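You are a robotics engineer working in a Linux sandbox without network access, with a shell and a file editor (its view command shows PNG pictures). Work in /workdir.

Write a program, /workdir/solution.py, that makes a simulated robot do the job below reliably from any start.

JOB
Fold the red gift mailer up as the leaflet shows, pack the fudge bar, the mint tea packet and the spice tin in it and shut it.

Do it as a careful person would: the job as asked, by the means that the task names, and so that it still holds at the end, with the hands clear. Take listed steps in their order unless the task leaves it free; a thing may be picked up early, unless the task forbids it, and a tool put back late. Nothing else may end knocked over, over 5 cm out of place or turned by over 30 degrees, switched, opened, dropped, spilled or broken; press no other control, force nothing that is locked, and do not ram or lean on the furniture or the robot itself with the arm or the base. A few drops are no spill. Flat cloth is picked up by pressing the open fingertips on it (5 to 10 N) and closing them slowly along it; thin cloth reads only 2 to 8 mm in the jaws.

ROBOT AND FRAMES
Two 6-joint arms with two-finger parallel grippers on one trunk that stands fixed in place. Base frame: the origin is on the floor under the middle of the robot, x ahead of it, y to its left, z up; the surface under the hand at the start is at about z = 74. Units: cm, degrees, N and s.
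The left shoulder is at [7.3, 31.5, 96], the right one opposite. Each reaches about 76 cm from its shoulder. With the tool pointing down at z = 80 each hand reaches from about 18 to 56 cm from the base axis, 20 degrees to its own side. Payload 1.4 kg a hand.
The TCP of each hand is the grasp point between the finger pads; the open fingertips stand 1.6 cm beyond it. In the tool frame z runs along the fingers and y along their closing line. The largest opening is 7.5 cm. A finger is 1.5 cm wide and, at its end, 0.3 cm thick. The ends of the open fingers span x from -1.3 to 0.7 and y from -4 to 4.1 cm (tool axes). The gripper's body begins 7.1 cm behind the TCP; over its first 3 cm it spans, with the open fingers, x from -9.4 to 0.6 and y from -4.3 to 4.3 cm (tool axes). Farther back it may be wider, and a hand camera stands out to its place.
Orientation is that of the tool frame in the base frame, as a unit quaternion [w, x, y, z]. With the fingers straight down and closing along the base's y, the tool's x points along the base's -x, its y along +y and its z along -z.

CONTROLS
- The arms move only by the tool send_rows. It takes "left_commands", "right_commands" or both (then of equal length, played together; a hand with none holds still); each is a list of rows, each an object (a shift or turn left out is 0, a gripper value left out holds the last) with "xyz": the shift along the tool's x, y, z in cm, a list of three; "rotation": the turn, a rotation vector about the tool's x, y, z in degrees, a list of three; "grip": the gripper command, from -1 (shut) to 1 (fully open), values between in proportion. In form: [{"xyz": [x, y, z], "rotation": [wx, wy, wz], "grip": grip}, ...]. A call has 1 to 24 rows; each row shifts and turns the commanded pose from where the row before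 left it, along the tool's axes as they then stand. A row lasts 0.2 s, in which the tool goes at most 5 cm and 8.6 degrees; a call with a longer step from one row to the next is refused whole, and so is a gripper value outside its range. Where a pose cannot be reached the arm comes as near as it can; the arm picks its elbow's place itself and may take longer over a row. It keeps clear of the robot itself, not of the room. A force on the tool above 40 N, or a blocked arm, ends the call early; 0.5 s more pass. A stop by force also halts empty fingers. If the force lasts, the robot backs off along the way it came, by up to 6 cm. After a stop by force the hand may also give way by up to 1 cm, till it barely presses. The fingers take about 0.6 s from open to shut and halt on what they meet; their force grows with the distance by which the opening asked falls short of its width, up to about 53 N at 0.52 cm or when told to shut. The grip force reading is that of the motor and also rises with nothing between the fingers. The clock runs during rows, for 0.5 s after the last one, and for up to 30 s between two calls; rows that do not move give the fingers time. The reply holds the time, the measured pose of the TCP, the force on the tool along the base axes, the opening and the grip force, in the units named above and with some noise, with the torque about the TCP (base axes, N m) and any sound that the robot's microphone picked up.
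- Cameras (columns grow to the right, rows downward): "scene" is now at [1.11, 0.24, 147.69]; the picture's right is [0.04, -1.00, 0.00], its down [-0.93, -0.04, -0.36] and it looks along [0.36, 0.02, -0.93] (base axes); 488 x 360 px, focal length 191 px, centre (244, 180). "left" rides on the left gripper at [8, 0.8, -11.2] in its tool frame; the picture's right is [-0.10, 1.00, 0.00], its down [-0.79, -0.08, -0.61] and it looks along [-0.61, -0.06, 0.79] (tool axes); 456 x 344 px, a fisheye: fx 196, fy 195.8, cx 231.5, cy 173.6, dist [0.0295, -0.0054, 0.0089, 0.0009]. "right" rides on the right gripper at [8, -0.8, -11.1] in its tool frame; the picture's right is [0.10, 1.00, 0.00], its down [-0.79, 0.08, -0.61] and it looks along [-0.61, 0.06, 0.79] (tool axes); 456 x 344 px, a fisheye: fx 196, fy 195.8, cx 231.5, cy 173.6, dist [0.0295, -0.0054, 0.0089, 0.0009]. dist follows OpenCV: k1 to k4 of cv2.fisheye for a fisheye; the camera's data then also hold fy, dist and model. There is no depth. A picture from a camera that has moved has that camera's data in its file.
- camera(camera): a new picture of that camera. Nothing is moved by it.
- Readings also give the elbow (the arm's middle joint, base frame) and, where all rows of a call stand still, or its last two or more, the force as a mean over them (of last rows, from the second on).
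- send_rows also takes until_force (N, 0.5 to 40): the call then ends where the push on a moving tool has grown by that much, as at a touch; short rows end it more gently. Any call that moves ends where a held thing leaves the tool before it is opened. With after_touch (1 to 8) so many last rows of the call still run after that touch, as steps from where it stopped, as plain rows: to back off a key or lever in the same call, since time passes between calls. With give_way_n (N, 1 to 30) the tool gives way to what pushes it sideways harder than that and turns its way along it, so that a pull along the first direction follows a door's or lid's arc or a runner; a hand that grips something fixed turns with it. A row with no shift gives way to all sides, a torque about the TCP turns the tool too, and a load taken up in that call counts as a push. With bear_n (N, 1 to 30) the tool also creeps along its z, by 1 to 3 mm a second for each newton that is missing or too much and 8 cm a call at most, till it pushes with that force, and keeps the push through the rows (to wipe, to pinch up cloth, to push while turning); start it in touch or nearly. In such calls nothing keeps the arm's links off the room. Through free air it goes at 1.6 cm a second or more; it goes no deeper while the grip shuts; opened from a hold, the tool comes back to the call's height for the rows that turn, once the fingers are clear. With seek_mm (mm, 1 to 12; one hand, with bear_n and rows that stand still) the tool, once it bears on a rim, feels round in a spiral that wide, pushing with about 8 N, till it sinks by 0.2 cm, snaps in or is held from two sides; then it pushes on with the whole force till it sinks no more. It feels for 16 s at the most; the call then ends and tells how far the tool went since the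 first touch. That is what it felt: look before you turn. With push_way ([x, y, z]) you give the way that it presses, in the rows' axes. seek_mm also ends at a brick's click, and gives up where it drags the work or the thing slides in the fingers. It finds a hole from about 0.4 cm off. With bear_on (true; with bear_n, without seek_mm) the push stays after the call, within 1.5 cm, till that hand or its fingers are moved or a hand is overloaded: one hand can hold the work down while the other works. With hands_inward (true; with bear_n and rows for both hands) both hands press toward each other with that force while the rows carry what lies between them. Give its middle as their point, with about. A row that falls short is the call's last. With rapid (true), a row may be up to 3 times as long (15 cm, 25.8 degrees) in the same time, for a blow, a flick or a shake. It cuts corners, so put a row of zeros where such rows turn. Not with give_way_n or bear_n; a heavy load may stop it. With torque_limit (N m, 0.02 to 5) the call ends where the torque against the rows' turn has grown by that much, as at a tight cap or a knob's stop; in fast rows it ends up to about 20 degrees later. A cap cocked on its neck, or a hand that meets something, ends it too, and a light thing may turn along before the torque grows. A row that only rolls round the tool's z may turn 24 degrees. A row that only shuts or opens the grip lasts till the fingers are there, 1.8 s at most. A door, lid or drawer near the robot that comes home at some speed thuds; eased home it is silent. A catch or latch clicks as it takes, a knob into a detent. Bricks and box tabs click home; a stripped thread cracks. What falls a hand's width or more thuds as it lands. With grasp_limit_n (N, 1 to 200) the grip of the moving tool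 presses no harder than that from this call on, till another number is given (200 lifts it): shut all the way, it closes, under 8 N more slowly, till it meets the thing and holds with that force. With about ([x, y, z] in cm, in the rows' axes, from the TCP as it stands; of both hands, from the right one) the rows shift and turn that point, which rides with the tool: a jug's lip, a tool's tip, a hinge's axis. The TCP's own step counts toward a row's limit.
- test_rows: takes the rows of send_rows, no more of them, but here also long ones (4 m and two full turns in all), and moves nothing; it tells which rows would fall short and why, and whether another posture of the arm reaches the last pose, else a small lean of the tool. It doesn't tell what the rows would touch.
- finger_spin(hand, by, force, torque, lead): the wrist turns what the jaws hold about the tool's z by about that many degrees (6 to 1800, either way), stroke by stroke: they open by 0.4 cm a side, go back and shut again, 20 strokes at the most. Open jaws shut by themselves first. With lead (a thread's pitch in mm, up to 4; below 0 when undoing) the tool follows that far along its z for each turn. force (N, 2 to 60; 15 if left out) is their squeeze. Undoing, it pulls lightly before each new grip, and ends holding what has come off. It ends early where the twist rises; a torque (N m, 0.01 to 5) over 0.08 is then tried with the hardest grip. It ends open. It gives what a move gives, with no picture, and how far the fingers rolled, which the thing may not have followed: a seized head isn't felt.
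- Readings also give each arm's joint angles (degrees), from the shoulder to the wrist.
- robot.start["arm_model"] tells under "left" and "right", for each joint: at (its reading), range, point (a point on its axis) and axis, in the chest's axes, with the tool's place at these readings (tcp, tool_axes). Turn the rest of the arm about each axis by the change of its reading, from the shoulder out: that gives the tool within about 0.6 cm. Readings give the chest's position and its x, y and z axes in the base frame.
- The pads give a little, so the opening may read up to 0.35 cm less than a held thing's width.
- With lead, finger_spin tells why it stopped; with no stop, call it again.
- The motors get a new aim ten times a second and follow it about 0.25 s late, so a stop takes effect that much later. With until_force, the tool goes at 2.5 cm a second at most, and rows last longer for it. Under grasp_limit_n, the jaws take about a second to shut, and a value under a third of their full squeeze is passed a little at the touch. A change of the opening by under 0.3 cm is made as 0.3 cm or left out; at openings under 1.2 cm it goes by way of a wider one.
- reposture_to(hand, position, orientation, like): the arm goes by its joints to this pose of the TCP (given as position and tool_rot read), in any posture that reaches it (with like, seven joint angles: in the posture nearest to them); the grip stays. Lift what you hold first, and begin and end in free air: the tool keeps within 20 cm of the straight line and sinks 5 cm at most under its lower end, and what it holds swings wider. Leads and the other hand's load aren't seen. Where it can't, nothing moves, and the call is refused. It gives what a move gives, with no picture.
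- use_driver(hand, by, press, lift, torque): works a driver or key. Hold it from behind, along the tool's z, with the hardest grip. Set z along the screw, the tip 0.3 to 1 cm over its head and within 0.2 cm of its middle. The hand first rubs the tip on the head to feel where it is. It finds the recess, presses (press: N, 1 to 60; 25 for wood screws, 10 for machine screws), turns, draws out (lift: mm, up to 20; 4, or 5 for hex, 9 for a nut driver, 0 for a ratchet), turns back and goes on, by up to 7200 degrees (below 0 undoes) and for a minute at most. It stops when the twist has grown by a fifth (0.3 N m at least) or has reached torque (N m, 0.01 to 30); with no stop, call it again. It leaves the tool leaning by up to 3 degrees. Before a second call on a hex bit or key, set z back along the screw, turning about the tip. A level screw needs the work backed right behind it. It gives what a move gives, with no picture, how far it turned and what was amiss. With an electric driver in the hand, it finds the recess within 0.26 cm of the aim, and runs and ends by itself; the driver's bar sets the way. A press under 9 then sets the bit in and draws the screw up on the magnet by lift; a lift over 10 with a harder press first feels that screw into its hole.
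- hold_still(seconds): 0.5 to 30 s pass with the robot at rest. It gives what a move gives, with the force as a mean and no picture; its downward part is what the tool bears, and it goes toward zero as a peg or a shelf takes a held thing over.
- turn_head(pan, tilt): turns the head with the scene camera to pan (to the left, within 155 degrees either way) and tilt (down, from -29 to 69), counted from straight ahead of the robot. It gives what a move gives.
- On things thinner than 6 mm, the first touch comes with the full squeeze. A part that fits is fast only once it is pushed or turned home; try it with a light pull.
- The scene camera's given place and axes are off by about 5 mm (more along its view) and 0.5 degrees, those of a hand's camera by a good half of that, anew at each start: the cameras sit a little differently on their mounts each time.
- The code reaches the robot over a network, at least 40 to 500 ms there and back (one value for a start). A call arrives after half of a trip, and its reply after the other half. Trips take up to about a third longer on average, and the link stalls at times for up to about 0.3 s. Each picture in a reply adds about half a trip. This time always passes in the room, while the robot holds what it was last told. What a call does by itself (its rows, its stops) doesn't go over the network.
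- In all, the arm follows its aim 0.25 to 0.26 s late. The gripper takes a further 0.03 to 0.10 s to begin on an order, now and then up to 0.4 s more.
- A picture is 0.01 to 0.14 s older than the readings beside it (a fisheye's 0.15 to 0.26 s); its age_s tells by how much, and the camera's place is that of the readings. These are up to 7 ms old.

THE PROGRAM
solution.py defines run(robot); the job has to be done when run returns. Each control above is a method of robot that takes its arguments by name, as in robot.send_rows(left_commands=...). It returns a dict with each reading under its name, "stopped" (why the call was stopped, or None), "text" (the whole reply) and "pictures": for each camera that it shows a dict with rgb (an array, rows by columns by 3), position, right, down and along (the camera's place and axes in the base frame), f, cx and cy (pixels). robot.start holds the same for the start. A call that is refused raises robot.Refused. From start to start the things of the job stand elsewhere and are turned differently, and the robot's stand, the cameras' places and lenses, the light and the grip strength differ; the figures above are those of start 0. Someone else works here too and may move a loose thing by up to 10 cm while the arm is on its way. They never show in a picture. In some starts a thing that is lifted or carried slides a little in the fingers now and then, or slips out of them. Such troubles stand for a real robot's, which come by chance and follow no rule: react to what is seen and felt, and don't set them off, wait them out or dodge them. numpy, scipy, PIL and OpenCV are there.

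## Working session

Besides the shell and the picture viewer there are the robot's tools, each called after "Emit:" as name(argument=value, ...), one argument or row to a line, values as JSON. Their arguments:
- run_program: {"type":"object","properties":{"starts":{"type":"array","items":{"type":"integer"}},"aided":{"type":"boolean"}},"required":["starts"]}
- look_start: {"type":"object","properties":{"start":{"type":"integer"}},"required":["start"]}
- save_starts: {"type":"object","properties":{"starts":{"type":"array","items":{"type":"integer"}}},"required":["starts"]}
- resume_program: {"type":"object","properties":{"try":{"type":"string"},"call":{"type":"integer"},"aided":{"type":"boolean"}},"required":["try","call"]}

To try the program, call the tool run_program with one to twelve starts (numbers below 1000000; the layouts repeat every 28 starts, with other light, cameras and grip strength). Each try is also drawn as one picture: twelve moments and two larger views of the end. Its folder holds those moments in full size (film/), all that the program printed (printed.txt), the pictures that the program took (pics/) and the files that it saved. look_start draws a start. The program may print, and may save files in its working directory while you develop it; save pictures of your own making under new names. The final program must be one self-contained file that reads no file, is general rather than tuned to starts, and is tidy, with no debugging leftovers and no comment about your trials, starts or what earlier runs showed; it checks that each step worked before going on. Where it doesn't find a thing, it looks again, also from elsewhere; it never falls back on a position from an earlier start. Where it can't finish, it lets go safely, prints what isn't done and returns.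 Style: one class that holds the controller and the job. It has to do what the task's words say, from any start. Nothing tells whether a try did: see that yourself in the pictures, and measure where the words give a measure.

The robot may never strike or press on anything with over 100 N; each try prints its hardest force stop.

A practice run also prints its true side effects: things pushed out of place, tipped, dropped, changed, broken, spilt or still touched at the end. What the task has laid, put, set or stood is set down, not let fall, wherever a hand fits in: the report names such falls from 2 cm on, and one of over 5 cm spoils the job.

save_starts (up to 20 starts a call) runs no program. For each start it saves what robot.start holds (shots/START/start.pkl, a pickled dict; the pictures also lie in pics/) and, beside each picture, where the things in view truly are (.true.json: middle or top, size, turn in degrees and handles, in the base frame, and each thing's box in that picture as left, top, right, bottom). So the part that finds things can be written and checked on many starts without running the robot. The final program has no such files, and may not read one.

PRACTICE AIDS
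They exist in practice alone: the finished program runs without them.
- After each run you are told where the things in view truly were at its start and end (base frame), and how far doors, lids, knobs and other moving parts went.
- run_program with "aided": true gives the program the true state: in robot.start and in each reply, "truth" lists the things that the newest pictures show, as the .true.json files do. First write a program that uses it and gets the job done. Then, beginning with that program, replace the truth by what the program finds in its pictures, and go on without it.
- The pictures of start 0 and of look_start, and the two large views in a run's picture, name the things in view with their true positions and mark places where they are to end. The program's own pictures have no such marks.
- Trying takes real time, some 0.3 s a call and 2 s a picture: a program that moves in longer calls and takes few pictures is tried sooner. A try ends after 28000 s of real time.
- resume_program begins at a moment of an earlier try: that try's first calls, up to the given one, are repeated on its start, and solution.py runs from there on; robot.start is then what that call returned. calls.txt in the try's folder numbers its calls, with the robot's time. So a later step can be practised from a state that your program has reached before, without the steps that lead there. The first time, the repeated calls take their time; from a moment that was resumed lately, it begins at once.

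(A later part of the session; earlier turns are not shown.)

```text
truly, at the start (base frame, cm): red gift mailer middle [37.2, 5.1, 74.1], turned 50.0 degrees; fudge bar middle [31.4, 36.1, 74.9], turned 80.0 degrees; red gift mailer inside top [36.9, 5.3, 74.3], turned 50.0 degrees; mint tea packet middle [58.8, 31.1, 74.9], turned 135.0 degrees; spice tin middle [50.6, -18.1, 74.9], turned 26.0 degrees; red gift mailer left outer wall middle [28.8, -4.9, 74.1], turned to -0.0 degrees (shut 90.0, open 0.0); red gift mailer left wall top middle [26.2, -7.9, 74.1], turned to 0.0 degrees (shut 90.0, open 0.0); red gift mailer right lid wing middle [30.2, 25.3, 74.1], turned to 0.0 degrees (shut 90.0, open 0.0); red gift mailer right back ear middle [37.6, 19.8, 74.1], turned to 0.0 degrees (shut 90.0, open 0.0); red gift mailer left back ear middle [22.8, 2.2, 74.1], turned to 0.0 degrees (shut 90.0, open 0.0); red gift mailer left inner wall middle [23.7, -10.9, 74.1], turned to 0.0 degrees (shut 90.0, open 0.0); red gift mailer lid middle [23.1, 17.0, 74.1], turned to -0.0 degrees (shut 90.0, open 0.0); red gift mailer back wall middle [30.1, 11.1, 74.1], turned to -0.0 degrees (shut 90.0, open 0.0); red gift mailer left front ear middle [36.8, -9.6, 74.1], turned to -0.0 degrees (shut 90.0, open 0.0); red gift mailer right outer wall middle [45.6, 15.0, 74.1], turned to -0.0 degrees (shut 90.0, open 0.0); red gift mailer right wall top middle [48.1, 18.1, 74.1], turned to 0.0 degrees (shut 90.0, open 0.0)
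truly, at the end (base frame, cm): red gift mailer middle [38.6, -0.6, 74.1], turned -92.0 degrees; red gift mailer right wall top middle [38.3, -9.6, 81.5], turned to 80.6 degrees (shut 90.0, open 0.0); red gift mailer right outer wall middle [38.3, -9.9, 77.8], turned to 89.7 degrees (shut 90.0, open 0.0); red gift mailer left wall top middle [38.8, 8.4, 81.5], turned to 80.1 degrees (shut 90.0, open 0.0); red gift mailer right inner wall middle [38.3, -9.2, 78.0], turned to 98.8 degrees (shut 90.0, open 0.0); red gift mailer left outer wall middle [38.8, 8.8, 77.8], turned to 89.7 degrees (shut 90.0, open 0.0); red gift mailer right lid wing middle [38.5, -8.3, 78.6], turned to 100.7 degrees (shut 90.0, open 0.0); red gift mailer left inner wall middle [38.8, 8.1, 78.0], turned to 99.3 degrees (shut 90.0, open 0.0); red gift mailer left lid wing middle [39.0, 7.1, 78.6], turned to 101.1 degrees (shut 90.0, open 0.0)
truly, parts that move: red gift mailer left outer wall turns from 90 (shut) to 0 (open) degrees: -0 at the start, -0 to 90.4 on the way, 89.7 at the end; red gift mailer left wall top turns from 90 (shut) to 0 (open) degrees: 0 at the start, -1.1 to 97.8 on the way, 80.1 at the end; red gift mailer right lid wing turns from 90 (shut) to 0 (open) degrees: 0 at the start, 0 to 171.9 on the way, 100.7 at the end; red gift mailer right back ear turns from 90 (shut) to 0 (open) degrees: 0 at the start, -51 to 153.5 on the way, 89.5 at the end; red gift mailer left back ear turns from 90 (shut) to 0 (open) degrees: 0 at the start, -75.8 to 153 on the way, 89.5 at the end; red gift mailer left inner wall turns from 90 (shut) to 0 (open) degrees: 0 at the start, -0.9 to 108.5 on the way, 99.3 at the end; red gift mailer lid turns from 90 (shut) to 0 (open) degrees: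 -0 at the start, -48.8 to 91.5 on the way, 91.5 at the end; red gift mailer back wall turns from 90 (shut) to 0 (open) degrees: -0 at the start, -0 to 161.7 on the way, 90.9 at the end

start 64: the program ran to its end; ended at 1330 s after 673 calls; force stops 0; side effects: none; picture: runs/101_start64/film.png
truly, at the start (base frame, cm): red gift mailer middle [39.3, -12.5, 74.1], turned 44.0 degrees; fudge bar middle [31.4, 40.2, 74.9], turned 157.0 degrees; red gift mailer inside top [39.0, -12.2, 74.3], turned 44.0 degrees; mint tea packet middle [49.2, 18.9, 74.9], turned 148.0 degrees; spice tin middle [43.1, -42.5, 74.9], turned 145.0 degrees; red gift mailer left back ear middle [24.6, -13.8, 74.1], turned to 0.0 degrees (shut 90.0, open 0.0); red gift mailer back wall middle [32.9, -5.7, 74.1], turned to -0.0 degrees (shut 90.0, open 0.0); red gift mailer left outer wall middle [29.9, -21.4, 74.1], turned to -0.0 degrees (shut 90.0, open 0.0); red gift mailer left wall top middle [27.0, -24.2, 74.1], turned to 0.0 degrees (shut 90.0, open 0.0); red gift mailer left lid wing middle [18.7, -6.6, 74.1], turned to 0.0 degrees (shut 90.0, open 0.0); red gift mailer lid middle [26.6, 0.9, 74.1], turned to -0.0 degrees (shut 90.0, open 0.0); red gift mailer left inner wall middle [24.1, -26.9, 74.1], turned to 0.0 degrees (shut 90.0, open 0.0); red gift mailer left front ear middle [37.3, -27.0, 74.1], turned to -0.0 degrees (shut 90.0, open 0.0); red gift mailer front wall middle [45.7, -19.2, 74.1], turned to 0.0 degrees (shut 90.0, open 0.0); red gift mailer right back ear middle [41.3, 2.1, 74.1], turned to 0.0 degrees (shut 90.0, open 0.0); red gift mailer right outer wall middle [48.7, -3.5, 74.1], turned to -0.0 degrees (shut 90.0, open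 0.0)
truly, at the end (base frame, cm): red gift mailer middle [40.8, -1.4, 74.1], turned -89.0 degrees; red gift mailer right wall top middle [40.9, -10.4, 81.5], turned to 79.9 degrees (shut 90.0, open 0.0); red gift mailer right outer wall middle [40.9, -10.7, 77.8], turned to 89.7 degrees (shut 90.0, open 0.0); red gift mailer left wall top middle [40.6, 7.6, 81.5], turned to 81.2 degrees (shut 90.0, open 0.0); red gift mailer right inner wall middle [40.9, -10.0, 78.0], turned to 99.5 degrees (shut 90.0, open 0.0); red gift mailer left outer wall middle [40.6, 8.0, 77.8], turned to 89.7 degrees (shut 90.0, open 0.0); red gift mailer right lid wing middle [41.1, -9.1, 78.6], turned to 100.6 degrees (shut 90.0, open 0.0); red gift mailer left inner wall middle [40.6, 7.3, 78.0], turned to 98.1 degrees (shut 90.0, open 0.0); red gift mailer left lid wing middle [40.9, 6.4, 78.6], turned to 99.8 degrees (shut 90.0, open 0.0)
truly, parts that move: red gift mailer left back ear turns from 90 (shut) to 0 (open) degrees: 0 at the start, -74.8 to 150.6 on the way, 89.5 at the end; red gift mailer back wall turns from 90 (shut) to 0 (open) degrees: -0 at the start, -0 to 161.3 on the way, 90.9 at the end; red gift mailer left outer wall turns from 90 (shut) to 0 (open) degrees: -0 at the start, -0 to 90.4 on the way, 89.7 at the end; red gift mailer left wall top turns from 90 (shut) to 0 (open) degrees: 0 at the start, -1.2 to 97.9 on the way, 81.2 at the end; red gift mailer left lid wing turns from 90 (shut) to 0 (open) degrees: 0 at the start, -25.5 to 170.5 on the way, 99.8 at the end; red gift mailer lid turns from 90 (shut) to 0 (open) degrees: -0 at the start, -48.8 to 91.5 on the way, 91.5 at the end; red gift mailer left inner wall turns from 90 (shut) to 0 (open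) degrees: 0 at the start, -1 to 111.3 on the way, 98.1 at the end; red gift mailer left front ear turns from 90 (shut) to 0 (open) degrees: -0 at the start, -12.1 to 159.9 on the way, 89.6 at the end

start 69: the program ran to its end; ended at 1242 s after 571 calls; force stops 0; side effects: none; picture: runs/101_start69/film.png
truly, at the start (base frame, cm): red gift mailer middle [43.7, 0.6, 74.1], turned -97.0 degrees; fudge bar middle [65.7, 34.7, 74.9], turned -103.0 degrees; red gift mailer inside top [44.1, 0.5, 74.3], turned -97.0 degrees; mint tea packet middle [52.9, 32.2, 74.9], turned 35.0 degrees; spice tin middle [55.1, -17.4, 74.9], turned -122.0 degrees; red gift mailer left front ear middle [36.1, 13.1, 74.1], turned to -0.0 degrees (shut 90.0, open 0.0); red gift mailer left inner wall middle [46.3, 21.3, 74.1], turned to 0.0 degrees (shut 90.0, open 0.0); red gift mailer left wall top middle [45.8, 17.4, 74.1], turned to 0.0 degrees (shut 90.0, open 0.0); red gift mailer left outer wall middle [45.3, 13.5, 74.1], turned to -0.0 degrees (shut 90.0, open 0.0); red gift mailer front wall middle [34.5, 1.7, 74.1], turned to -0.0 degrees (shut 90.0, open 0.0); red gift mailer right inner wall middle [41.2, -20.2, 74.1], turned to 0.0 degrees (shut 90.0, open 0.0); red gift mailer left back ear middle [54.2, 10.9, 74.1], turned to 0.0 degrees (shut 90.0, open 0.0); red gift mailer right wall top middle [41.7, -16.3, 74.1], turned to 0.0 degrees (shut 90.0, open 0.0); red gift mailer back wall middle [53.0, -0.6, 74.1], turned to -0.0 degrees (shut 90.0, open 0.0); red gift mailer right outer wall middle [42.2, -12.3, 74.1], turned to -0.0 degrees (shut 90.0, open 0.0); red gift mailer right front ear middle [33.2, -9.7, 74.1], turned to -0.0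 degrees (shut 90.0, open 0.0)
truly, at the end (base frame, cm): red gift mailer middle [39.3, 0.2, 74.1], turned -86.0 degrees; red gift mailer right wall top middle [39.9, -8.8, 81.5], turned to 80.6 degrees (shut 90.0, open 0.0); red gift mailer right outer wall middle [39.9, -9.1, 77.8], turned to 89.7 degrees (shut 90.0, open 0.0); red gift mailer left wall top middle [38.7, 9.2, 81.5], turned to 80.8 degrees (shut 90.0, open 0.0); red gift mailer right inner wall middle [39.9, -8.4, 78.0], turned to 98.7 degrees (shut 90.0, open 0.0); red gift mailer left outer wall middle [38.7, 9.5, 77.8], turned to 89.7 degrees (shut 90.0, open 0.0); red gift mailer right lid wing middle [40.0, -7.4, 78.6], turned to 101.3 degrees (shut 90.0, open 0.0); red gift mailer left inner wall middle [38.7, 8.8, 78.0], turned to 98.5 degrees (shut 90.0, open 0.0); red gift mailer left lid wing middle [39.0, 8.0, 78.5], turned to 97.9 degrees (shut 90.0, open 0.0)
truly, parts that move: red gift mailer left front ear turns from 90 (shut) to 0 (open) degrees: -0 at the start, -9.7 to 157.9 on the way, 89.5 at the end; red gift mailer left inner wall turns from 90 (shut) to 0 (open) degrees: 0 at the start, -0.5 to 110 on the way, 98.5 at the end; red gift mailer left wall top turns from 90 (shut) to 0 (open) degrees: 0 at the start, -0.6 to 98.8 on the way, 80.8 at the end; red gift mailer left outer wall turns from 90 (shut) to 0 (open) degrees: -0 at the start, -1.6 to 90.4 on the way, 89.7 at the end; red gift mailer front wall turns from 90 (shut) to 0 (open) degrees: -0 at the start, -0 to 139.8 on the way, 89.4 at the end; red gift mailer right inner wall turns from 90 (shut) to 0 (open) degrees: 0 at the start, -0.8 to 108.6 on the way, 98.7 at the end; red gift mailer left back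 ear turns from 90 (shut) to 0 (open) degrees: 0 at the start, -48.1 to 150.8 on the way, 89.5 at the end; red gift mailer right wall top turns from 90 (shut) to 0 (open) degrees: 0 at the start, -1 to 98.9 on the way, 80.6 at the end

start 70: the program ran to its end; ended at 975 s after 563 calls; force stops 0; side effects: none; picture: runs/101_start70/film.png
truly, at the start (base frame, cm): red gift mailer middle [35.0, 14.7, 74.1], turned -106.0 degrees; fudge bar middle [50.7, 35.3, 74.9], turned 100.0 degrees; red gift mailer inside top [35.4, 14.6, 74.3], turned -106.0 degrees; mint tea packet middle [60.4, 35.7, 74.9], turned -116.0 degrees; spice tin middle [54.7, -12.0, 74.9], turned -172.0 degrees; red gift mailer right wall top middle [30.4, -1.6, 74.1], turned to 0.0 degrees (shut 90.0, open 0.0); red gift mailer left front ear middle [29.3, 28.3, 74.1], turned to -0.0 degrees (shut 90.0, open 0.0); red gift mailer right inner wall middle [29.3, -5.4, 74.1], turned to 0.0 degrees (shut 90.0, open 0.0); red gift mailer right outer wall middle [31.5, 2.2, 74.1], turned to -0.0 degrees (shut 90.0, open 0.0); red gift mailer right front ear middle [23.1, 6.1, 74.1], turned to -0.0 degrees (shut 90.0, open 0.0); red gift mailer front wall middle [26.1, 17.3, 74.1], turned to -0.0 degrees (shut 90.0, open 0.0); red gift mailer left outer wall middle [38.5, 27.3, 74.1], turned to -0.0 degrees (shut 90.0, open 0.0); red gift mailer left wall top middle [39.6, 31.1, 74.1], turned to 0.0 degrees (shut 90.0, open 0.0); red gift mailer right back ear middle [40.7, 1.2, 74.1], turned to 0.0 degrees (shut 90.0, open 0.0); red gift mailer left inner wall middle [40.7, 34.9, 74.1], turned to 0.0 degrees (shut 90.0, open 0.0); red gift mailer left back ear middle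 [46.9, 23.3, 74.1], turned to 0.0 degrees (shut 90.0, open 0.0)
truly, at the end (base frame, cm): red gift mailer middle [40.4, -0.3, 74.1], turned -88.0 degrees; red gift mailer right wall top middle [40.7, -9.3, 81.5], turned to 80.2 degrees (shut 90.0, open 0.0); red gift mailer left wall top middle [40.1, 8.7, 81.5], turned to 80.2 degrees (shut 90.0, open 0.0); red gift mailer right outer wall middle [40.8, -9.7, 77.8], turned to 89.7 degrees (shut 90.0, open 0.0); red gift mailer right inner wall middle [40.7, -9.0, 78.0], turned to 99.2 degrees (shut 90.0, open 0.0); red gift mailer left outer wall middle [40.1, 9.0, 77.8], turned to 89.7 degrees (shut 90.0, open 0.0); red gift mailer right lid wing middle [40.9, -8.2, 78.5], turned to 97.6 degrees (shut 90.0, open 0.0); red gift mailer left inner wall middle [40.1, 8.3, 78.0], turned to 99.2 degrees (shut 90.0, open 0.0); red gift mailer left lid wing middle [40.4, 7.4, 78.6], turned to 100.7 degrees (shut 90.0, open 0.0)
truly, parts that move: red gift mailer right wall top turns from 90 (shut) to 0 (open) degrees: 0 at the start, -0.1 to 97.9 on the way, 80.2 at the end; red gift mailer left front ear turns from 90 (shut) to 0 (open) degrees: -0 at the start, -7.1 to 154.1 on the way, 89.5 at the end; red gift mailer right inner wall turns from 90 (shut) to 0 (open) degrees: 0 at the start, -0.1 to 108.1 on the way, 99.2 at the end; red gift mailer right outer wall turns from 90 (shut) to 0 (open) degrees: -0 at the start, -0 to 90.4 on the way, 89.7 at the end; red gift mailer right front ear turns from 90 (shut) to 0 (open) degrees: -0 at the start, -7.1 to 155.2 on the way, 89.5 at the end; red gift mailer front wall turns from 90 (shut) to 0 (open) degrees: -0 at the start, -0 to 138.6 on the way, 89.4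 at the end; red gift mailer left outer wall turns from 90 (shut) to 0 (open) degrees: -0 at the start, -1.6 to 90.4 on the way, 89.7 at the end; red gift mailer left wall top turns from 90 (shut) to 0 (open) degrees: 0 at the start, -0.6 to 97.9 on the way, 80.2 at the end

start 73: the program ran to its end; ended at 1038 s after 605 calls; force stops 0; side effects: none; picture: runs/101_start73/film.png
truly, at the start (base frame, cm): red gift mailer middle [33.9, 2.5, 74.1], turned -74.0 degrees; fudge bar middle [33.1, 42.0, 74.9], turned -168.0 degrees; red gift mailer inside top [34.3, 2.6, 74.3], turned -74.0 degrees; mint tea packet middle [41.7, 28.3, 74.9], turned -42.0 degrees; spice tin middle [51.1, -27.2, 74.9], turned -121.0 degrees; red gift mailer right front ear middle [28.3, -11.1, 74.1], turned to -0.0 degrees (shut 90.0, open 0.0); red gift mailer front wall middle [25.0, -0.1, 74.1], turned to -0.0 degrees (shut 90.0, open 0.0); red gift mailer left wall top middle [29.1, 18.8, 74.1], turned to 0.0 degrees (shut 90.0, open 0.0); red gift mailer left inner wall middle [28.0, 22.6, 74.1], turned to 0.0 degrees (shut 90.0, open 0.0); red gift mailer left back ear middle [39.5, 16.1, 74.1], turned to 0.0 degrees (shut 90.0, open 0.0); red gift mailer left outer wall middle [30.2, 15.0, 74.1], turned to -0.0 degrees (shut 90.0, open 0.0); red gift mailer right outer wall middle [37.5, -10.0, 74.1], turned to -0.0 degrees (shut 90.0, open 0.0); red gift mailer left lid wing middle [48.5, 18.2, 74.1], turned to 0.0 degrees (shut 90.0, open 0.0); red gift mailer right wall top middle [38.7, -13.8, 74.1], turned to 0.0 degrees (shut 90.0, open 0.0); red gift mailer right inner wall middle [39.8, -17.5, 74.1], turned to 0.0 degrees (shut 90.0, open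 0.0); red gift mailer left front ear middle [21.9, 11.0, 74.1], turned to -0.0 degrees (shut 90.0, open 0.0)
truly, at the end (base frame, cm): red gift mailer middle [41.0, 0.7, 74.1], turned -87.0 degrees; red gift mailer right wall top middle [41.5, -8.3, 81.5], turned to 80.4 degrees (shut 90.0, open 0.0); red gift mailer left wall top middle [40.5, 9.8, 81.5], turned to 80.5 degrees (shut 90.0, open 0.0); red gift mailer right outer wall middle [41.5, -8.6, 77.8], turned to 89.7 degrees (shut 90.0, open 0.0); red gift mailer right inner wall middle [41.5, -7.9, 78.0], turned to 99.0 degrees (shut 90.0, open 0.0); red gift mailer left outer wall middle [40.5, 10.1, 77.8], turned to 89.7 degrees (shut 90.0, open 0.0); red gift mailer right lid wing middle [41.6, -7.0, 78.5], turned to 99.0 degrees (shut 90.0, open 0.0); red gift mailer left inner wall middle [40.5, 9.4, 78.0], turned to 98.9 degrees (shut 90.0, open 0.0); red gift mailer left lid wing middle [40.8, 8.5, 78.5], turned to 98.6 degrees (shut 90.0, open 0.0)
truly, parts that move: red gift mailer right front ear turns from 90 (shut) to 0 (open) degrees: -0 at the start, -11.1 to 155.4 on the way, 89.5 at the end; red gift mailer front wall turns from 90 (shut) to 0 (open) degrees: -0 at the start, -0 to 140.5 on the way, 89.4 at the end; red gift mailer left wall top turns from 90 (shut) to 0 (open) degrees: 0 at the start, -0.8 to 98.2 on the way, 80.5 at the end; red gift mailer left inner wall turns from 90 (shut) to 0 (open) degrees: 0 at the start, -0.7 to 110.4 on the way, 98.9 at the end; red gift mailer left back ear turns from 90 (shut) to 0 (open) degrees: 0 at the start, -40.8 to 154.6 on the way, 89.5 at the end; red gift mailer left outer wall turns from 90 (shut) to 0 (open) degrees: -0 at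 the start, -1.5 to 90.5 on the way, 89.7 at the end; red gift mailer right outer wall turns from 90 (shut) to 0 (open) degrees: -0 at the start, -0 to 90.4 on the way, 89.7 at the end; red gift mailer left lid wing turns from 90 (shut) to 0 (open) degrees: 0 at the start, 0 to 168.8 on the way, 98.6 at the end

start 74: the program ran to its end; ended at 1013 s after 578 calls; force stops 0; side effects: none; picture: runs/101_start74/film.png
truly, at the start (base frame, cm): red gift mailer middle [42.0, 1.5, 74.1], turned -97.0 degrees; fudge bar middle [62.2, 35.2, 74.9], turned -135.0 degrees; red gift mailer inside top [42.4, 1.4, 74.3], turned -97.0 degrees; mint tea packet middle [60.9, 22.5, 74.9], turned -63.0 degrees; spice tin middle [42.2, -44.5, 74.9], turned 39.0 degrees; red gift mailer right front ear middle [31.6, -8.9, 74.1], turned to -0.0 degrees (shut 90.0, open 0.0); red gift mailer right outer wall middle [40.5, -11.4, 74.1], turned to -0.0 degrees (shut 90.0, open 0.0); red gift mailer right wall top middle [40.1, -15.4, 74.1], turned to 0.0 degrees (shut 90.0, open 0.0); red gift mailer front wall middle [32.8, 2.6, 74.1], turned to -0.0 degrees (shut 90.0, open 0.0); red gift mailer right inner wall middle [39.6, -19.3, 74.1], turned to 0.0 degrees (shut 90.0, open 0.0); red gift mailer right back ear middle [49.8, -11.0, 74.1], turned to 0.0 degrees (shut 90.0, open 0.0); red gift mailer back wall middle [51.3, 0.4, 74.1], turned to -0.0 degrees (shut 90.0, open 0.0); red gift mailer left front ear middle [34.3, 14.0, 74.1], turned to -0.0 degrees (shut 90.0, open 0.0); red gift mailer left outer wall middle [43.5, 14.4, 74.1], turned to -0.0 degrees (shut 90.0, open 0.0); red gift mailer right lid wing middle [59.0, -11.5, 74.1], turned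 to 0.0 degrees (shut 90.0, open 0.0); red gift mailer left back ear middle [52.5, 11.9, 74.1], turned to 0.0 degrees (shut 90.0, open 0.0)
truly, at the end (base frame, cm): red gift mailer middle [39.8, 0.0, 74.1], turned -90.0 degrees; red gift mailer right wall top middle [39.8, -9.0, 81.5], turned to 81.0 degrees (shut 90.0, open 0.0); red gift mailer right outer wall middle [39.8, -9.4, 77.8], turned to 89.7 degrees (shut 90.0, open 0.0); red gift mailer left wall top middle [39.7, 9.0, 81.5], turned to 80.3 degrees (shut 90.0, open 0.0); red gift mailer right inner wall middle [39.8, -8.7, 78.0], turned to 98.4 degrees (shut 90.0, open 0.0); red gift mailer left outer wall middle [39.7, 9.3, 77.8], turned to 89.7 degrees (shut 90.0, open 0.0); red gift mailer right lid wing middle [40.0, -7.7, 78.6], turned to 100.7 degrees (shut 90.0, open 0.0); red gift mailer left inner wall middle [39.7, 8.6, 78.0], turned to 99.1 degrees (shut 90.0, open 0.0); red gift mailer left lid wing middle [40.0, 7.7, 78.6], turned to 99.8 degrees (shut 90.0, open 0.0)
truly, parts that move: red gift mailer right front ear turns from 90 (shut) to 0 (open) degrees: -0 at the start, -8.8 to 153.6 on the way, 89.5 at the end; red gift mailer right outer wall turns from 90 (shut) to 0 (open) degrees: -0 at the start, -0 to 90.4 on the way, 89.7 at the end; red gift mailer right wall top turns from 90 (shut) to 0 (open) degrees: 0 at the start, -1.1 to 99.4 on the way, 81 at the end; red gift mailer front wall turns from 90 (shut) to 0 (open) degrees: -0 at the start, -0 to 139.4 on the way, 89.4 at the end; red gift mailer right inner wall turns from 90 (shut) to 0 (open) degrees: 0 at the start, -1 to 107.8 on the way, 98.4 at the end; red gift mailer right back ear turns from 90 (shut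) to 0 (open) degrees: 0 at the start, -76.8 to 152.6 on the way, 89.5 at the end; red gift mailer back wall turns from 90 (shut) to 0 (open) degrees: -0 at the start, -0 to 162 on the way, 90.9 at the end; red gift mailer left front ear turns from 90 (shut) to 0 (open) degrees: -0 at the start, -8.8 to 157.8 on the way, 89.5 at the end

start 76: the program ran to its end; ended at 876 s after 536 calls; force stops 0; side effects: treats front is still touched; picture: runs/101_start76/film.png
truly, at the start (base frame, cm): red gift mailer middle [38.2, 6.9, 74.1], turned -80.0 degrees; fudge bar middle [50.4, 51.1, 74.9], turned -28.0 degrees; red gift mailer inside top [38.6, 7.0, 74.3], turned -80.0 degrees; mint tea packet middle [41.6, 39.3, 74.9], turned 45.0 degrees; spice tin middle [49.2, -27.5, 74.9], turned 59.0 degrees; red gift mailer right front ear middle [31.2, -6.0, 74.1], turned to -0.0 degrees (shut 90.0, open 0.0); red gift mailer front wall middle [29.1, 5.3, 74.1], turned to -0.0 degrees (shut 90.0, open 0.0); red gift mailer right outer wall middle [40.5, -5.9, 74.1], turned to -0.0 degrees (shut 90.0, open 0.0); red gift mailer right wall top middle [41.1, -9.8, 74.1], turned to 0.0 degrees (shut 90.0, open 0.0); red gift mailer right inner wall middle [41.8, -13.7, 74.1], turned to 0.0 degrees (shut 90.0, open 0.0); red gift mailer left front ear middle [27.2, 16.7, 74.1], turned to -0.0 degrees (shut 90.0, open 0.0); red gift mailer right back ear middle [49.2, -2.9, 74.1], turned to 0.0 degrees (shut 90.0, open 0.0); red gift mailer back wall middle [47.4, 8.5, 74.1], turned to -0.0 degrees (shut 90.0, open 0.0); red gift mailer left outer wall middle [36.0, 19.7, 74.1], turned to -0.0 degrees (shut 90.0, open 0.0); red gift mailer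 left inner wall middle [34.7, 27.5, 74.1], turned to 0.0 degrees (shut 90.0, open 0.0); red gift mailer left wall top middle [35.3, 23.6, 74.1], turned to 0.0 degrees (shut 90.0, open 0.0)
truly, at the end (base frame, cm): red gift mailer middle [38.7, 0.5, 74.2], turned -90.0 degrees; red gift mailer inside top [39.1, 0.5, 74.3], turned -90.0 degrees; mint tea packet middle [41.1, 42.7, 74.9], turned 22.0 degrees; spice tin middle [54.2, -37.1, 74.9], turned 50.0 degrees; red gift mailer front wall middle [32.8, 0.5, 77.8], turned to 86.7 degrees (shut 90.0, open 0.0); red gift mailer left front ear middle [32.8, 12.0, 77.7], turned to -0.7 degrees (shut 90.0, open 0.0); red gift mailer left outer wall middle [38.6, 13.5, 74.2], turned to 0.2 degrees (shut 90.0, open 0.0); red gift mailer right wall top middle [38.7, -13.6, 80.1], turned to 28.7 degrees (shut 90.0, open 0.0); red gift mailer back wall middle [44.6, 0.5, 77.8], turned to 86.2 degrees (shut 90.0, open 0.0); red gift mailer right inner wall middle [38.7, -10.4, 82.1], turned to 73.5 degrees (shut 90.0, open 0.0); red gift mailer right front ear middle [35.4, -8.6, 77.8], turned to 89.1 degrees (shut 90.0, open 0.0); red gift mailer left wall top middle [38.6, 17.5, 74.2], turned to -0.0 degrees (shut 90.0, open 0.0); red gift mailer left back ear middle [46.0, 11.6, 77.6], turned to -34.5 degrees (shut 90.0, open 0.0); red gift mailer lid middle [44.7, 0.5, 86.9], turned to 4.6 degrees (shut 90.0, open 0.0); red gift mailer left lid wing middle [44.7, 11.4, 86.9], turned to 0.0 degrees (shut 90.0, open 0.0); red gift mailer right lid wing middle [44.8, -10.4, 86.9], turned to -0.1 degrees (shut 90.0, open 0.0)
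truly, parts that move: red gift mailer right front ear turns from 90 (shut) to 0 (open) degrees: -0 at the start, -9.2 to 157.8 on the way, 89.1 at the end; red gift mailer front wall turns from 90 (shut) to 0 (open) degrees: -0 at the start, -0 to 139.6 on the way, 86.7 at the end; red gift mailer right outer wall turns from 90 (shut) to 0 (open) degrees: -0 at the start, -1.7 to 91.2 on the way, 89.5 at the end; red gift mailer right wall top turns from 90 (shut) to 0 (open) degrees: 0 at the start, -0.3 to 75.8 on the way, 28.7 at the end; red gift mailer right inner wall turns from 90 (shut) to 0 (open) degrees: 0 at the start, 0 to 129.2 on the way, 73.5 at the end; red gift mailer left front ear turns from 90 (shut) to 0 (open) degrees: -0 at the start, -9.2 to 0.1 on the way, -0.7 at the end; red gift mailer right back ear turns from 90 (shut) to 0 (open) degrees: 0 at the start, -76.2 to 125.3 on the way, 89.5 at the end; red gift mailer back wall turns from 90 (shut) to 0 (open) degrees: -0 at the start, -0 to 161.8 on the way, 86.2 at the end

start 80: the program ran to its end; ended at 910 s after 492 calls; force stops 1, the hardest at 40 N; side effects: none; picture: runs/101_start80/film.png
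truly, at the start (base frame, cm): red gift mailer middle [34.5, 10.2, 74.1], turned 138.0 degrees; fudge bar middle [28.2, 31.4, 74.9], turned 73.0 degrees; red gift mailer inside top [34.2, 9.9, 74.3], turned 138.0 degrees; mint tea packet middle [46.9, 28.7, 74.9], turned -53.0 degrees; spice tin middle [29.2, -29.0, 74.9], turned 83.0 degrees; red gift mailer lid middle [22.1, -3.5, 74.1], turned to -0.0 degrees (shut 90.0, open 0.0); red gift mailer back wall middle [28.2, 3.3, 74.1], turned to -0.0 degrees (shut 90.0, open 0.0); red gift mailer left lid wing middle [30.2, -10.8, 74.1], turned to 0.0 degrees (shut 90.0, open 0.0); red gift mailer left back ear middle [36.8, -4.3, 74.1], turned to 0.0 degrees (shut 90.0, open 0.0); red gift mailer right front ear middle [32.1, 24.7, 74.1], turned to -0.0 degrees (shut 90.0, open 0.0); red gift mailer tuck flap middle [16.2, -10.0, 74.1], turned to -0.0 degrees (shut 90.0, open 0.0); red gift mailer right lid wing middle [14.0, 3.9, 74.1], turned to -0.0 degrees (shut 90.0, open 0.0); red gift mailer right outer wall middle [24.8, 18.9, 74.1], turned to -0.0 degrees (shut 90.0, open 0.0); red gift mailer right back ear middle [19.8, 11.1, 74.1], turned to -0.0 degrees (shut 90.0, open 0.0); red gift mailer right wall top middle [21.9, 21.6, 74.1], turned to 0.0 degrees (shut 90.0, open 0.0); red gift mailer front wall middle [40.7, 17.1, 74.1], turned to -0.0 degrees (shut 90.0, open 0.0)
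truly, at the end (base frame, cm): red gift mailer middle [39.9, 0.1, 74.1], turned -91.0 degrees; fudge bar middle [36.4, 43.3, 74.9], turned 25.0 degrees; red gift mailer inside top [40.3, 0.1, 74.3], turned -91.0 degrees; mint tea packet middle [52.1, 37.3, 74.9], turned 10.0 degrees; spice tin middle [36.2, -42.8, 74.9], turned 0.0 degrees; red gift mailer right inner wall middle [39.7, -18.3, 81.3], turned to 7.8 degrees (shut 90.0, open 0.0); red gift mailer left inner wall middle [40.1, 21.0, 74.2], turned to 0.0 degrees (shut 90.0, open 0.0); red gift mailer left wall top middle [40.0, 17.1, 74.2], turned to -0.0 degrees (shut 90.0, open 0.0); red gift mailer right wall top middle [39.7, -15.4, 78.6], turned to 1.1 degrees (shut 90.0, open 0.0); red gift mailer left front ear middle [33.4, 11.7, 77.5], turned to -0.7 degrees (shut 90.0, open 0.0); red gift mailer left lid wing middle [44.9, 11.0, 86.8], turned to 0.1 degrees (shut 90.0, open 0.0); red gift mailer left outer wall middle [40.0, 13.1, 74.2], turned to 0.0 degrees (shut 90.0, open 0.0); red gift mailer right lid wing middle [44.6, -10.9, 86.8], turned to 0.7 degrees (shut 90.0, open 0.0); red gift mailer right outer wall middle [39.8, -12.2, 76.3], turned to 35.7 degrees (shut 90.0, open 0.0); red gift mailer right front ear middle [35.6, -8.9, 78.2], turned to 89.4 degrees (shut 90.0, open 0.0); red gift mailer left back ear middle [47.0, 11.2, 77.7], turned to -32.6 degrees (shut 90.0, open 0.0)
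truly, parts that move: red gift mailer lid turns from 90 (shut) to 0 (open) degrees: -0 at the start, -1.8 to 25.1 on the way, 9.3 at the end; red gift mailer back wall turns from 90 (shut) to 0 (open) degrees: -0 at the start, -0 to 161.1 on the way, 89.5 at the end; red gift mailer left lid wing turns from 90 (shut) to 0 (open) degrees: 0 at the start, -0.2 to 5.6 on the way, 0.1 at the end; red gift mailer left back ear turns from 90 (shut) to 0 (open) degrees: 0 at the start, -74.1 to 0 on the way, -32.6 at the end; red gift mailer right front ear turns from 90 (shut) to 0 (open) degrees: -0 at the start, -9 to 152.1 on the way, 89.4 at the end; red gift mailer tuck flap turns from 90 (shut) to 0 (open) degrees: -0 at the start, -0 to 1.2 on the way, 0.7 at the end; red gift mailer right lid wing turns from 90 (shut) to 0 (open) degrees: -0 at the start, -0 to 0.7 on the way, 0.7 at the end; red gift mailer right outer wall turns from 90 (shut) to 0 (open) degrees: -0 at the start, -1.4 to 70.4 on the way, 35.7 at the end

start 82: the program ran to its end; ended at 995 s after 569 calls; force stops 0; side effects: none; picture: runs/101_start82/film.png
truly, at the start (base frame, cm): red gift mailer middle [40.5, -3.8, 74.1], turned -61.0 degrees; fudge bar middle [56.4, 31.0, 74.9], turned -8.0 degrees; red gift mailer inside top [40.8, -3.6, 74.3], turned -61.0 degrees; mint tea packet middle [43.8, 27.7, 74.9], turned 32.0 degrees; spice tin middle [35.4, -40.8, 74.9], turned 141.0 degrees; red gift mailer front wall middle [32.4, -8.3, 74.1], turned to 0.0 degrees (shut 90.0, open 0.0); red gift mailer right front ear middle [38.2, -18.3, 74.1], turned to -0.0 degrees (shut 90.0, open 0.0); red gift mailer left front ear middle [26.8, 1.8, 74.1], turned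 to -0.0 degrees (shut 90.0, open 0.0); red gift mailer right outer wall middle [46.9, -15.1, 74.1], turned to -0.0 degrees (shut 90.0, open 0.0); red gift mailer right wall top middle [48.8, -18.6, 74.1], turned to 0.0 degrees (shut 90.0, open 0.0); red gift mailer left outer wall middle [34.1, 7.6, 74.1], turned to -0.0 degrees (shut 90.0, open 0.0); red gift mailer right inner wall middle [50.7, -22.0, 74.1], turned to 0.0 degrees (shut 90.0, open 0.0); red gift mailer back wall middle [48.6, 0.8, 74.1], turned to -0.0 degrees (shut 90.0, open 0.0); red gift mailer left wall top middle [32.1, 11.0, 74.1], turned to 0.0 degrees (shut 90.0, open 0.0); red gift mailer right back ear middle [54.1, -9.3, 74.1], turned to 0.0 degrees (shut 90.0, open 0.0); red gift mailer left back ear middle [42.8, 10.8, 74.1], turned to 0.0 degrees (shut 90.0, open 0.0)
truly, at the end (base frame, cm): red gift mailer middle [39.5, -0.2, 74.1], turned -89.0 degrees; red gift mailer right wall top middle [39.7, -9.2, 81.5], turned to 80.4 degrees (shut 90.0, open 0.0); red gift mailer left wall top middle [39.3, 8.8, 81.5], turned to 80.4 degrees (shut 90.0, open 0.0); red gift mailer right outer wall middle [39.7, -9.5, 77.8], turned to 89.7 degrees (shut 90.0, open 0.0); red gift mailer left outer wall middle [39.3, 9.2, 77.8], turned to 89.7 degrees (shut 90.0, open 0.0); red gift mailer right inner wall middle [39.6, -8.8, 78.0], turned to 98.9 degrees (shut 90.0, open 0.0); red gift mailer left inner wall middle [39.3, 8.5, 78.0], turned to 98.9 degrees (shut 90.0, open 0.0); red gift mailer right lid wing middle [39.8, -8.0, 78.5], turned to 97.6 degrees (shut 90.0, open 0.0); red gift mailer left lid wing middle [39.5, 7.7, 78.5], turned to 97.3 degrees (shut 90.0, open 0.0)
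truly, parts that move: red gift mailer front wall turns from 90 (shut) to 0 (open) degrees: 0 at the start, 0 to 138.3 on the way, 89.4 at the end; red gift mailer right front ear turns from 90 (shut) to 0 (open) degrees: -0 at the start, -6.6 to 155.4 on the way, 89.5 at the end; red gift mailer left front ear turns from 90 (shut) to 0 (open) degrees: -0 at the start, -6.6 to 157.3 on the way, 89.5 at the end; red gift mailer right outer wall turns from 90 (shut) to 0 (open) degrees: -0 at the start, -0 to 90.4 on the way, 89.7 at the end; red gift mailer right wall top turns from 90 (shut) to 0 (open) degrees: 0 at the start, -1.2 to 98 on the way, 80.4 at the end; red gift mailer left outer wall turns from 90 (shut) to 0 (open) degrees: -0 at the start, -1.7 to 90.4 on the way, 89.7 at the end; red gift mailer right inner wall turns from 90 (shut) to 0 (open) degrees: 0 at the start, -1 to 111.2 on the way, 98.9 at the end; red gift mailer back wall turns from 90 (shut) to 0 (open) degrees: -0 at the start, -0 to 161.8 on the way, 90.9 at the end
```

```bash
cd /workdir; awk '/>> the right (back|front) ear is not in/{f=1} f' runs/101_start76/out.txt | grep -v "^==" | sed 's/| [0-9.,-]* -\?[0-9]* t[0-9]*/|/' | cut -c1-190 | head -90
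```

```text
222 >> the right back ear is not in | front=66 back=101 lid=6 flap=4? lbe=-33 rbe=-42
227 L take_front<fold_ear [] | front=66 back=101 lid=6 lbe=-33 rbe=-42?
234 L take_front<fold_ear [back+5 lid-8] | front=86 back=94 lid=6 lbe=-33 rbe=-43?
234 front held 0.22 d -3.1,-6.2,4.2 at -3.4,-5.9,4.1 F 4,2,12 | front=86 back=94 lid=6 lbe=-33 rbe=-43?
240 L lean_back<fold_ear [lid-4] | front=86 back=81 lid=6 lbe=-33 rbe=-42
249 over d 5.7,3.5,1.7 at 5.6,2.9,1.0 F 2,-8,6 | front=88 back=68 lid=5 lbe=-33? rbe=124
250 held d 5.7,3.5,1.7 at 5.5,2.9,1.0 F 2,-6,6 | front=88 back=67 lid=5 lbe=-33? rbe=125
255 L fold_ear<step2 [rbe+20] | front=86 back=80 lid=4 lbe=-37? rbe=71
255 >> the right front ear is not in | front=86 back=80 lid=4 lbe=-37? rbe=71
259 over d 5.7,-3.4,1.6 at 5.9,-3.6,1.2 F 1,5,-5 | front=86 back=80 lid=4? lbe=-34 rfe=158 rbe=74
260 held d 5.7,-3.4,1.6 at 5.8,-3.6,1.2 F 0,4,-5 | front=86 back=80 lid=4? lbe=-34 rfe=158 rbe=74
265 L fold_ear<step2 [rbe+29] | front=86 back=80 lid=3? lbe=-34 rfe=93 rbe=59
265 >> the right side is not latched | front=86 back=80 lid=3? lbe=-34 rfe=93 rbe=59
267 seated d 24.2,-3.0,0.0 at 24.1,-3.0,0.2 F 8,-7,6 | front=86 back=80 lid=3? lbe=-34 rfe=93 rbe=59
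268 lifted d 21.1,-3.0,6.1 at 21.2,-3.0,5.9 F 3,5,1 | front=86 back=80 lid=5 lbe=-34? rfe=93 rbe=59 rt=16 ri=38
275 L crease_side<close_side [rt-5 ri+6] | front=86 back=80 lid=6 lbe=-34 rfe=93 rbe=87? rt=5 ri=19
275 >> the right side is not latched | front=86 back=80 lid=6 lbe=-34 rfe=93 rbe=87? rt=5 ri=19
277 straight d 7.6,6.7,3.3 at 7.6,6.4,3.0 F 3,8,-5 | front=86 back=93 lid=6 lbe=-34? rfe=93 rbe=59 rt=5 ri=18
282 L straighten_back<close_side [rbe+28 rt-4 ri+5] | front=86 back=93 lid=6 lbe=-38? rfe=93 rbe=59 rt=5 ri=18
284 under d 19.0,-2.3,1.1 at 19.1,-2.7,0.7 F 3,3,-4 | front=86 back=90 lid=6 lbe=-38? rfe=93 rbe=60 ro=5 rt=11 ri=29
285 up d 10.0,-2.3,6.6 at 9.9,-2.4,6.4 F 2,5,-5 | front=87 back=78 lid=5 lbe=-38? rfe=93 rbe=87 ro=82 rt=5 ri=18
286 8 2.97 d 9.3,-2.3,9.6 at 9.2,-2.4,9.3 F -0,-1,-4 | front=86 back=80 lid=5 lbe=-38? rfe=93 rbe=88 ro=86 rt=5 ri=18
287 35 3.56 d 8.3,-2.3,9.5 at 8.0,-2.7,9.1 F 4,4,-0 | front=86 back=80 lid=5 lbe=-38? rfe=95 rbe=92 ro=91 rt=15 ri=28
288 55 3.57 d 7.7,-2.3,9.0 at 7.6,-2.8,8.8 F 4,1,2 | front=86 back=80 lid=5 lbe=-38? rfe=107 rbe=95 ro=91 rt=28 ri=32
289 75 3.58 d 7.3,-2.3,8.4 at 7.2,-2.7,8.0 F 2,-1,3 | front=86 back=80 lid=6 lbe=-38? rfe=104 rbe=95 ro=91 rt=64 ri=32
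290 100 2.74 d 7.0,-2.3,7.5 at 6.7,-2.8,7.2 F 2,-3,6 | front=86 back=81 lid=6 lbe=-38? rfe=93 rbe=95 ro=90 rt=75 ri=47
291 120 3.07 d 6.7,-2.3,6.5 at 6.2,-2.7,6.3 F 3,-4,5 | front=86 back=81 lid=6 lbe=-38? rfe=93 rbe=92 ro=89 rt=76 ri=57
292 135 3.37 d 6.1,-2.3,5.1 at 5.7,-2.7,4.8 F 3,-4,3 | front=86 back=81 lid=6 lbe=-38? rfe=92 rbe=89 ro=89 rt=75 ri=71
293 150 3.3 d 6.3,-2.3,3.7 at 5.8,-2.5,3.5 F 3,-4,3 | front=86 back=81 lid=5 lbe=-38? rfe=91 rbe=89 ro=89 rt=73 ri=82
296 squeezed 0.85 d 8.6,-1.3,1.1 at 8.3,-1.3,1.0 F -6,4,-2 | front=86 back=82 lid=5 lbe=-38? rfe=90 rbe=90 ro=90 rt=68 ri=112
300 pinch 5 3.9 d 8.8,-1.3,3.6 at 8.4,-1.1,3.6 F -1,-1,-1 | front=86 back=82 lid=6 lbe=-38? rfe=90 rbe=90 ro=90 rt=67 ri=113
304 drawn 24 0.98 6.2 d 8.8,-1.3,3.6 at 8.6,-2.5,1.4 F -4,3,9 | front=86 back=82 lid=5 lbe=-38? rfe=90 rbe=90 ro=90 rt=69 ri=111
309 pinch 8 9.6 d 8.8,-1.3,3.6 at 8.4,-1.2,3.6 F -2,0,-0 | front=86 back=82 lid=6 lbe=-38? rfe=90 rbe=90 ro=90 rt=68 ri=112
314 drawn 28 0.97 11.3 d 8.8,-1.3,3.6 at 8.7,-2.2,2.0 F -3,3,15 | front=86 back=82 lid=5 lbe=-38? rfe=89 rbe=89 ro=90 rt=70 ri=110
319 pinch 11 11.3 d 8.8,-1.3,3.6 at 8.5,-1.3,3.6 F -2,2,0 | front=86 back=82 lid=5 lbe=-38? rfe=90 rbe=90 ro=90 rt=68 ri=112
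325 drawn 32 0.95 14.0 d 8.8,-1.3,3.6 at 8.7,-2.3,1.7 F -4,4,18 | front=86 back=82 lid=5 lbe=-38? rfe=89 rbe=90 ro=90 rt=72 ri=109
332 L latch_side<close_side [lbe-4 ro-4 rt-4] | front=86 back=82 lid=6 lbe=-35 rfe=90 rbe=87? ro=90 rt=72 ri=108
332 >> the right side is not latched | front=86 back=82 lid=6 lbe=-35 rfe=90 rbe=87? ro=90 rt=72 ri=108
334 straight d 7.6,6.9,3.3 at 7.5,6.6,3.0 F 1,7,-4 | front=86 back=88 lid=6 lbe=-35? rfe=90 rbe=90 ro=90 rt=71 ri=108
339 L straighten_back<close_side [ro-5 ri+4] | front=86 back=89 lid=6 lbe=-39? rfe=89 rbe=90 ro=90 rt=71 ri=108
344 pinch 5 9.1 d 8.8,-1.3,3.6 at 8.5,-1.5,3.2 F -0,-1,3 | front=86 back=88 lid=5 lbe=-39? rfe=90 rbe=90 ro=90 rt=70 ri=110
347 drawn 20 0.97 7.5 d 8.8,-1.3,3.6 at 8.6,-2.0,1.8 F -4,2,11 | front=86 back=88 lid=5 lbe=-39? rfe=90 rbe=90 ro=90 rt=72 ri=109
352 pinch 8 9.8 d 8.8,-1.3,3.6 at 8.5,-1.3,3.6 F -1,1,1 | front=86 back=88 lid=4 lbe=-39? rfe=90 rbe=90 ro=90 rt=69 ri=111
358 drawn 32 0.87 32.2 d 8.8,-1.3,3.6 at 8.8,-2.2,2.5 F -4,1,24 | front=86 back=88 lid=4 lbe=-39? rfe=90 rbe=90 ro=90 rt=70 ri=110
363 pinch 8 9.1 d 8.8,-1.3,3.6 at 8.5,-1.3,3.4 F -2,-1,0 | front=86 back=88 lid=4 lbe=-39? rfe=90 rbe=90 ro=90 rt=68 ri=112
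368 drawn 28 0.95 11.5 d 8.8,-1.3,3.6 at 8.8,-2.2,1.9 F -3,2,16 | front=86 back=88 lid=3 lbe=-39? rfe=90 rbe=89 ro=90 rt=71 ri=110
375 L latch_side<close_side [lbe-4 rt+20 ri-23] | front=86 back=88 lid=4 lbe=-34 rfe=89 rbe=86? ro=51 rt=41 ri=67
375 >> the right side is not latched | front=86 back=88 lid=4 lbe=-34 rfe=89 rbe=86? ro=51 rt=41 ri=67
377 under d 19.0,-2.3,1.1 at 19.0,-2.8,0.7 F 1,3,-3 | front=86 back=88 lid=4 lbe=-35 rfe=89 rbe=85 ro=50 rt=41 ri=67
378 up d 10.0,-2.3,6.6 at 9.8,-2.5,6.6 F 2,3,-5 | front=86 back=88 lid=4 lbe=-35? rfe=89 rbe=89 ro=85 rt=41 ri=67
379 8 3.0 d 9.3,-2.3,9.6 at 9.2,-2.5,9.5 F -1,-1,-4 | front=86 back=88 lid=4 lbe=-35? rfe=89 rbe=88 ro=77 rt=41 ri=67
380 35 3.61 d 8.3,-2.3,9.5 at 7.8,-3.1,8.7 F 1,4,-3 | front=86 back=88 lid=4 lbe=-35? rfe=89 rbe=89 ro=82 rt=41 ri=67
381 55 3.42 d 7.7,-2.3,9.0 at 7.7,-3.3,7.7 F -0,3,-3 | front=86 back=88 lid=4 lbe=-35? rfe=89 rbe=88 ro=79 rt=45 ri=71
382 75 3.43 d 7.3,-2.3,8.4 at 7.4,-3.4,7.4 F 1,1,0 | front=87 back=88 lid=4 lbe=-35? rfe=95 rbe=88 ro=80 rt=46 ri=72
STOP 383 stopped in row 3 (right hand): the held thing left the tool; [-0.9, 0.1, 2.6] [-0.1, 0.3, 0.2]
384 100 2.88 d 7.0,-2.3,7.5 at 7.3,-3.3,6.7 F 2,-5,4 | front=86 back=87 lid=4 lbe=-35? rfe=89 rbe=89 ro=86 rt=25 ri=108
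385 120 2.88 d 6.7,-2.3,6.5 at 6.8,-3.3,5.7 F 2,-3,3 | front=86 back=87 lid=4 lbe=-35? rfe=89 rbe=89 ro=87 rt=33 ri=110
386 135 3.5 d 6.1,-2.3,5.1 at 6.2,-3.1,4.6 F 3,-4,2 | front=86 back=87 lid=4 lbe=-35? rfe=89 rbe=89 ro=88 rt=35 ri=113
387 150 3.21 d 6.3,-2.3,3.7 at 6.1,-2.8,3.4 F 4,-4,3 | front=86 back=87 lid=4 lbe=-35? rfe=89 rbe=89 ro=89 rt=37 ri=118
390 squeezed 0.87 d 8.6,-1.3,1.1 at 8.7,-1.3,1.1 F -4,3,-3 | front=87 back=87 lid=4 lbe=-35? rfe=90 rbe=90 ro=90 rt=59 ri=121
394 pinch 5 3.6 d 8.8,-1.3,3.6 at 8.6,-1.1,3.7 F -2,1,-0 | front=87 back=87 lid=4 lbe=-35? rfe=90 rbe=90 ro=90 rt=52 ri=123
400 drawn 32 0.83 37.0 d 8.8,-1.3,3.6 at 9.0,-2.0,2.8 F -2,2,24 | front=87 back=87 lid=4 lbe=-35? rfe=90 rbe=90 ro=90 rt=60 ri=120
405 pinch 5 15.7 d 8.8,-1.3,3.6 at 8.6,-1.0,4.2 F 2,-2,1 | front=86 back=87 lid=4 lbe=-35? rfe=90 rbe=90 ro=90 rt=54 ri=123
411 drawn 32 0.83 44.2 d 8.8,-1.3,3.6 at 9.1,-1.8,3.2 F 0,-1,28 | front=86 back=88 lid=4 lbe=-35? rfe=90 rbe=90 ro=90 rt=59 ri=120
416 pinch 5 4.3 d 8.8,-1.3,3.6 at 8.7,-0.9,3.9 F 1,-2,2 | front=86 back=88 lid=4 lbe=-35? rfe=90 rbe=90 ro=90 rt=56 ri=121
422 drawn 32 0.85 26.3 d 8.8,-1.3,3.6 at 9.1,-2.0,2.4 F -2,1,27 | front=86 back=88 lid=4 lbe=-35? rfe=90 rbe=90 ro=90 rt=61 ri=119
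429 L latch_side<close_side [lbe-5 rt+29 ri-29] | front=86 back=87 lid=4 lbe=-35 rfe=89 rbe=86? ro=51 rt=29 ri=71
429 >> the right side is not latched | front=86 back=87 lid=4 lbe=-35 rfe=89 rbe=86? ro=51 rt=29 ri=71
432 under d 19.0,-2.3,1.1 at 18.9,-2.7,1.1 F 2,3,-3 | front=86 back=88 lid=4 lbe=-35 rfe=89 rbe=84 ro=50 rt=29 ri=71
433 up d 10.0,-2.3,6.6 at 9.6,-2.3,7.0 F 1,5,-4 | front=86 back=87 lid=4 lbe=-35 rfe=89 rbe=89 ro=87 rt=29 ri=71
434 8 3.0 d 9.3,-2.3,9.6 at 9.1,-2.3,9.7 F -1,-1,-4 | front=86 back=87 lid=4 lbe=-35? rfe=90 rbe=88 ro=77 rt=28 ri=70
435 35 3.61 d 8.3,-2.3,9.5 at 7.7,-3.0,9.0 F 1,4,-4 | front=86 back=87 lid=4 lbe=-35? rfe=90 rbe=89 ro=82 rt=28 ri=70
436 55 3.51 d 7.7,-2.3,9.0 at 7.7,-3.2,7.9 F 1,1,0 | front=86 back=87 lid=4 lbe=-35? rfe=90 rbe=88 ro=78 rt=33 ri=80
437 75 3.53 d 7.3,-2.3,8.4 at 7.5,-3.3,7.4 F 1,-1,1 | front=86 back=87 lid=4 lbe=-35? rfe=90 rbe=88 ro=78 rt=35 ri=83
STOP 438 stopped in row 3 (right hand): the held thing left the tool; [0.2, 1.0, 2.4] [0.3, 0.1, -0.1]
439 100 2.8 d 7.0,-2.3,7.5 at 7.1,-3.4,7.2 F 2,-4,8 | front=88 back=87 lid=4 lbe=-35? rfe=103 rbe=89 ro=86 rt=16 ri=107
440 120 3.02 d 6.7,-2.3,6.5 at 6.9,-3.2,5.6 F 2,-4,3 | front=87 back=87 lid=4 lbe=-35? rfe=89 rbe=89 ro=88 rt=43 ri=105
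441 135 3.35 d 6.1,-2.3,5.1 at 6.3,-3.1,4.5 F 4,-4,2 | front=87 back=87 lid=4 lbe=-35? rfe=89 rbe=89 ro=88 rt=45 ri=106
442 150 3.35 d 6.3,-2.3,3.7 at 6.1,-2.7,3.4 F 4,-4,1 | front=87 back=87 lid=4 lbe=-35 rfe=89 rbe=89 ro=89 rt=46 ri=109
445 squeezed 0.85 d 8.6,-1.3,1.1 at 8.7,-1.3,1.0 F -6,4,-3 | front=87 back=87 lid=4 lbe=-35 rfe=90 rbe=90 ro=90 rt=58 ri=121
449 pinch 5 13.0 d 8.8,-1.3,3.6 at 8.7,-1.0,3.6 F -2,1,0 | front=87 back=87 lid=4 lbe=-35? rfe=90 rbe=90 ro=90 rt=56 ri=122
454 drawn 28 0.95 9.1 d 8.8,-1.3,3.6 at 8.9,-2.2,1.5 F -3,3,12 | front=87 back=87 lid=4 lbe=-35 rfe=90 rbe=90 ro=90 rt=62 ri=118
459 pinch 8 5.9 d 8.8,-1.3,3.6 at 8.7,-1.0,3.7 F -2,1,-0 | front=87 back=87 lid=4 lbe=-35? rfe=90 rbe=90 ro=90 rt=59 ri=120
464 drawn 28 0.95 8.5 d 8.8,-1.3,3.6 at 8.9,-2.3,1.5 F -4,3,11 | front=87 back=87 lid=5 lbe=-35 rfe=90 rbe=90 ro=90 rt=62 ri=118
469 pinch 11 37.0 d 8.8,-1.3,3.6 at 8.7,-1.0,3.7 F -1,1,0 | front=87 back=87 lid=4 lbe=-35? rfe=90 rbe=90 ro=90 rt=59 ri=120
475 drawn 32 0.84 34.6 d 8.8,-1.3,3.6 at 9.1,-1.9,2.9 F -3,2,25 | front=87 back=87 lid=4 lbe=-35? rfe=90 rbe=90 ro=90 rt=60 ri=120
482 L latch_side<close_side [lbe-4 rt+28 ri-30] | front=86 back=87 lid=4 lbe=-35 rfe=89 rbe=85? ro=51 rt=30 ri=71
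482 >> the right side is not latched | front=86 back=87 lid=4 lbe=-35 rfe=89 rbe=85? ro=51 rt=30 ri=71
485 under d 19.0,-2.3,1.1 at 18.8,-2.7,1.1 F 2,3,-3 | front=86 back=87 lid=4 lbe=-35 rfe=89 rbe=84 ro=50 rt=30 ri=71
486 up d 10.0,-2.3,6.6 at 9.7,-2.5,6.9 F 1,4,-3 | front=87 back=86 lid=5 lbe=-35 rfe=89 rbe=89 ro=87 rt=30 ri=71
```

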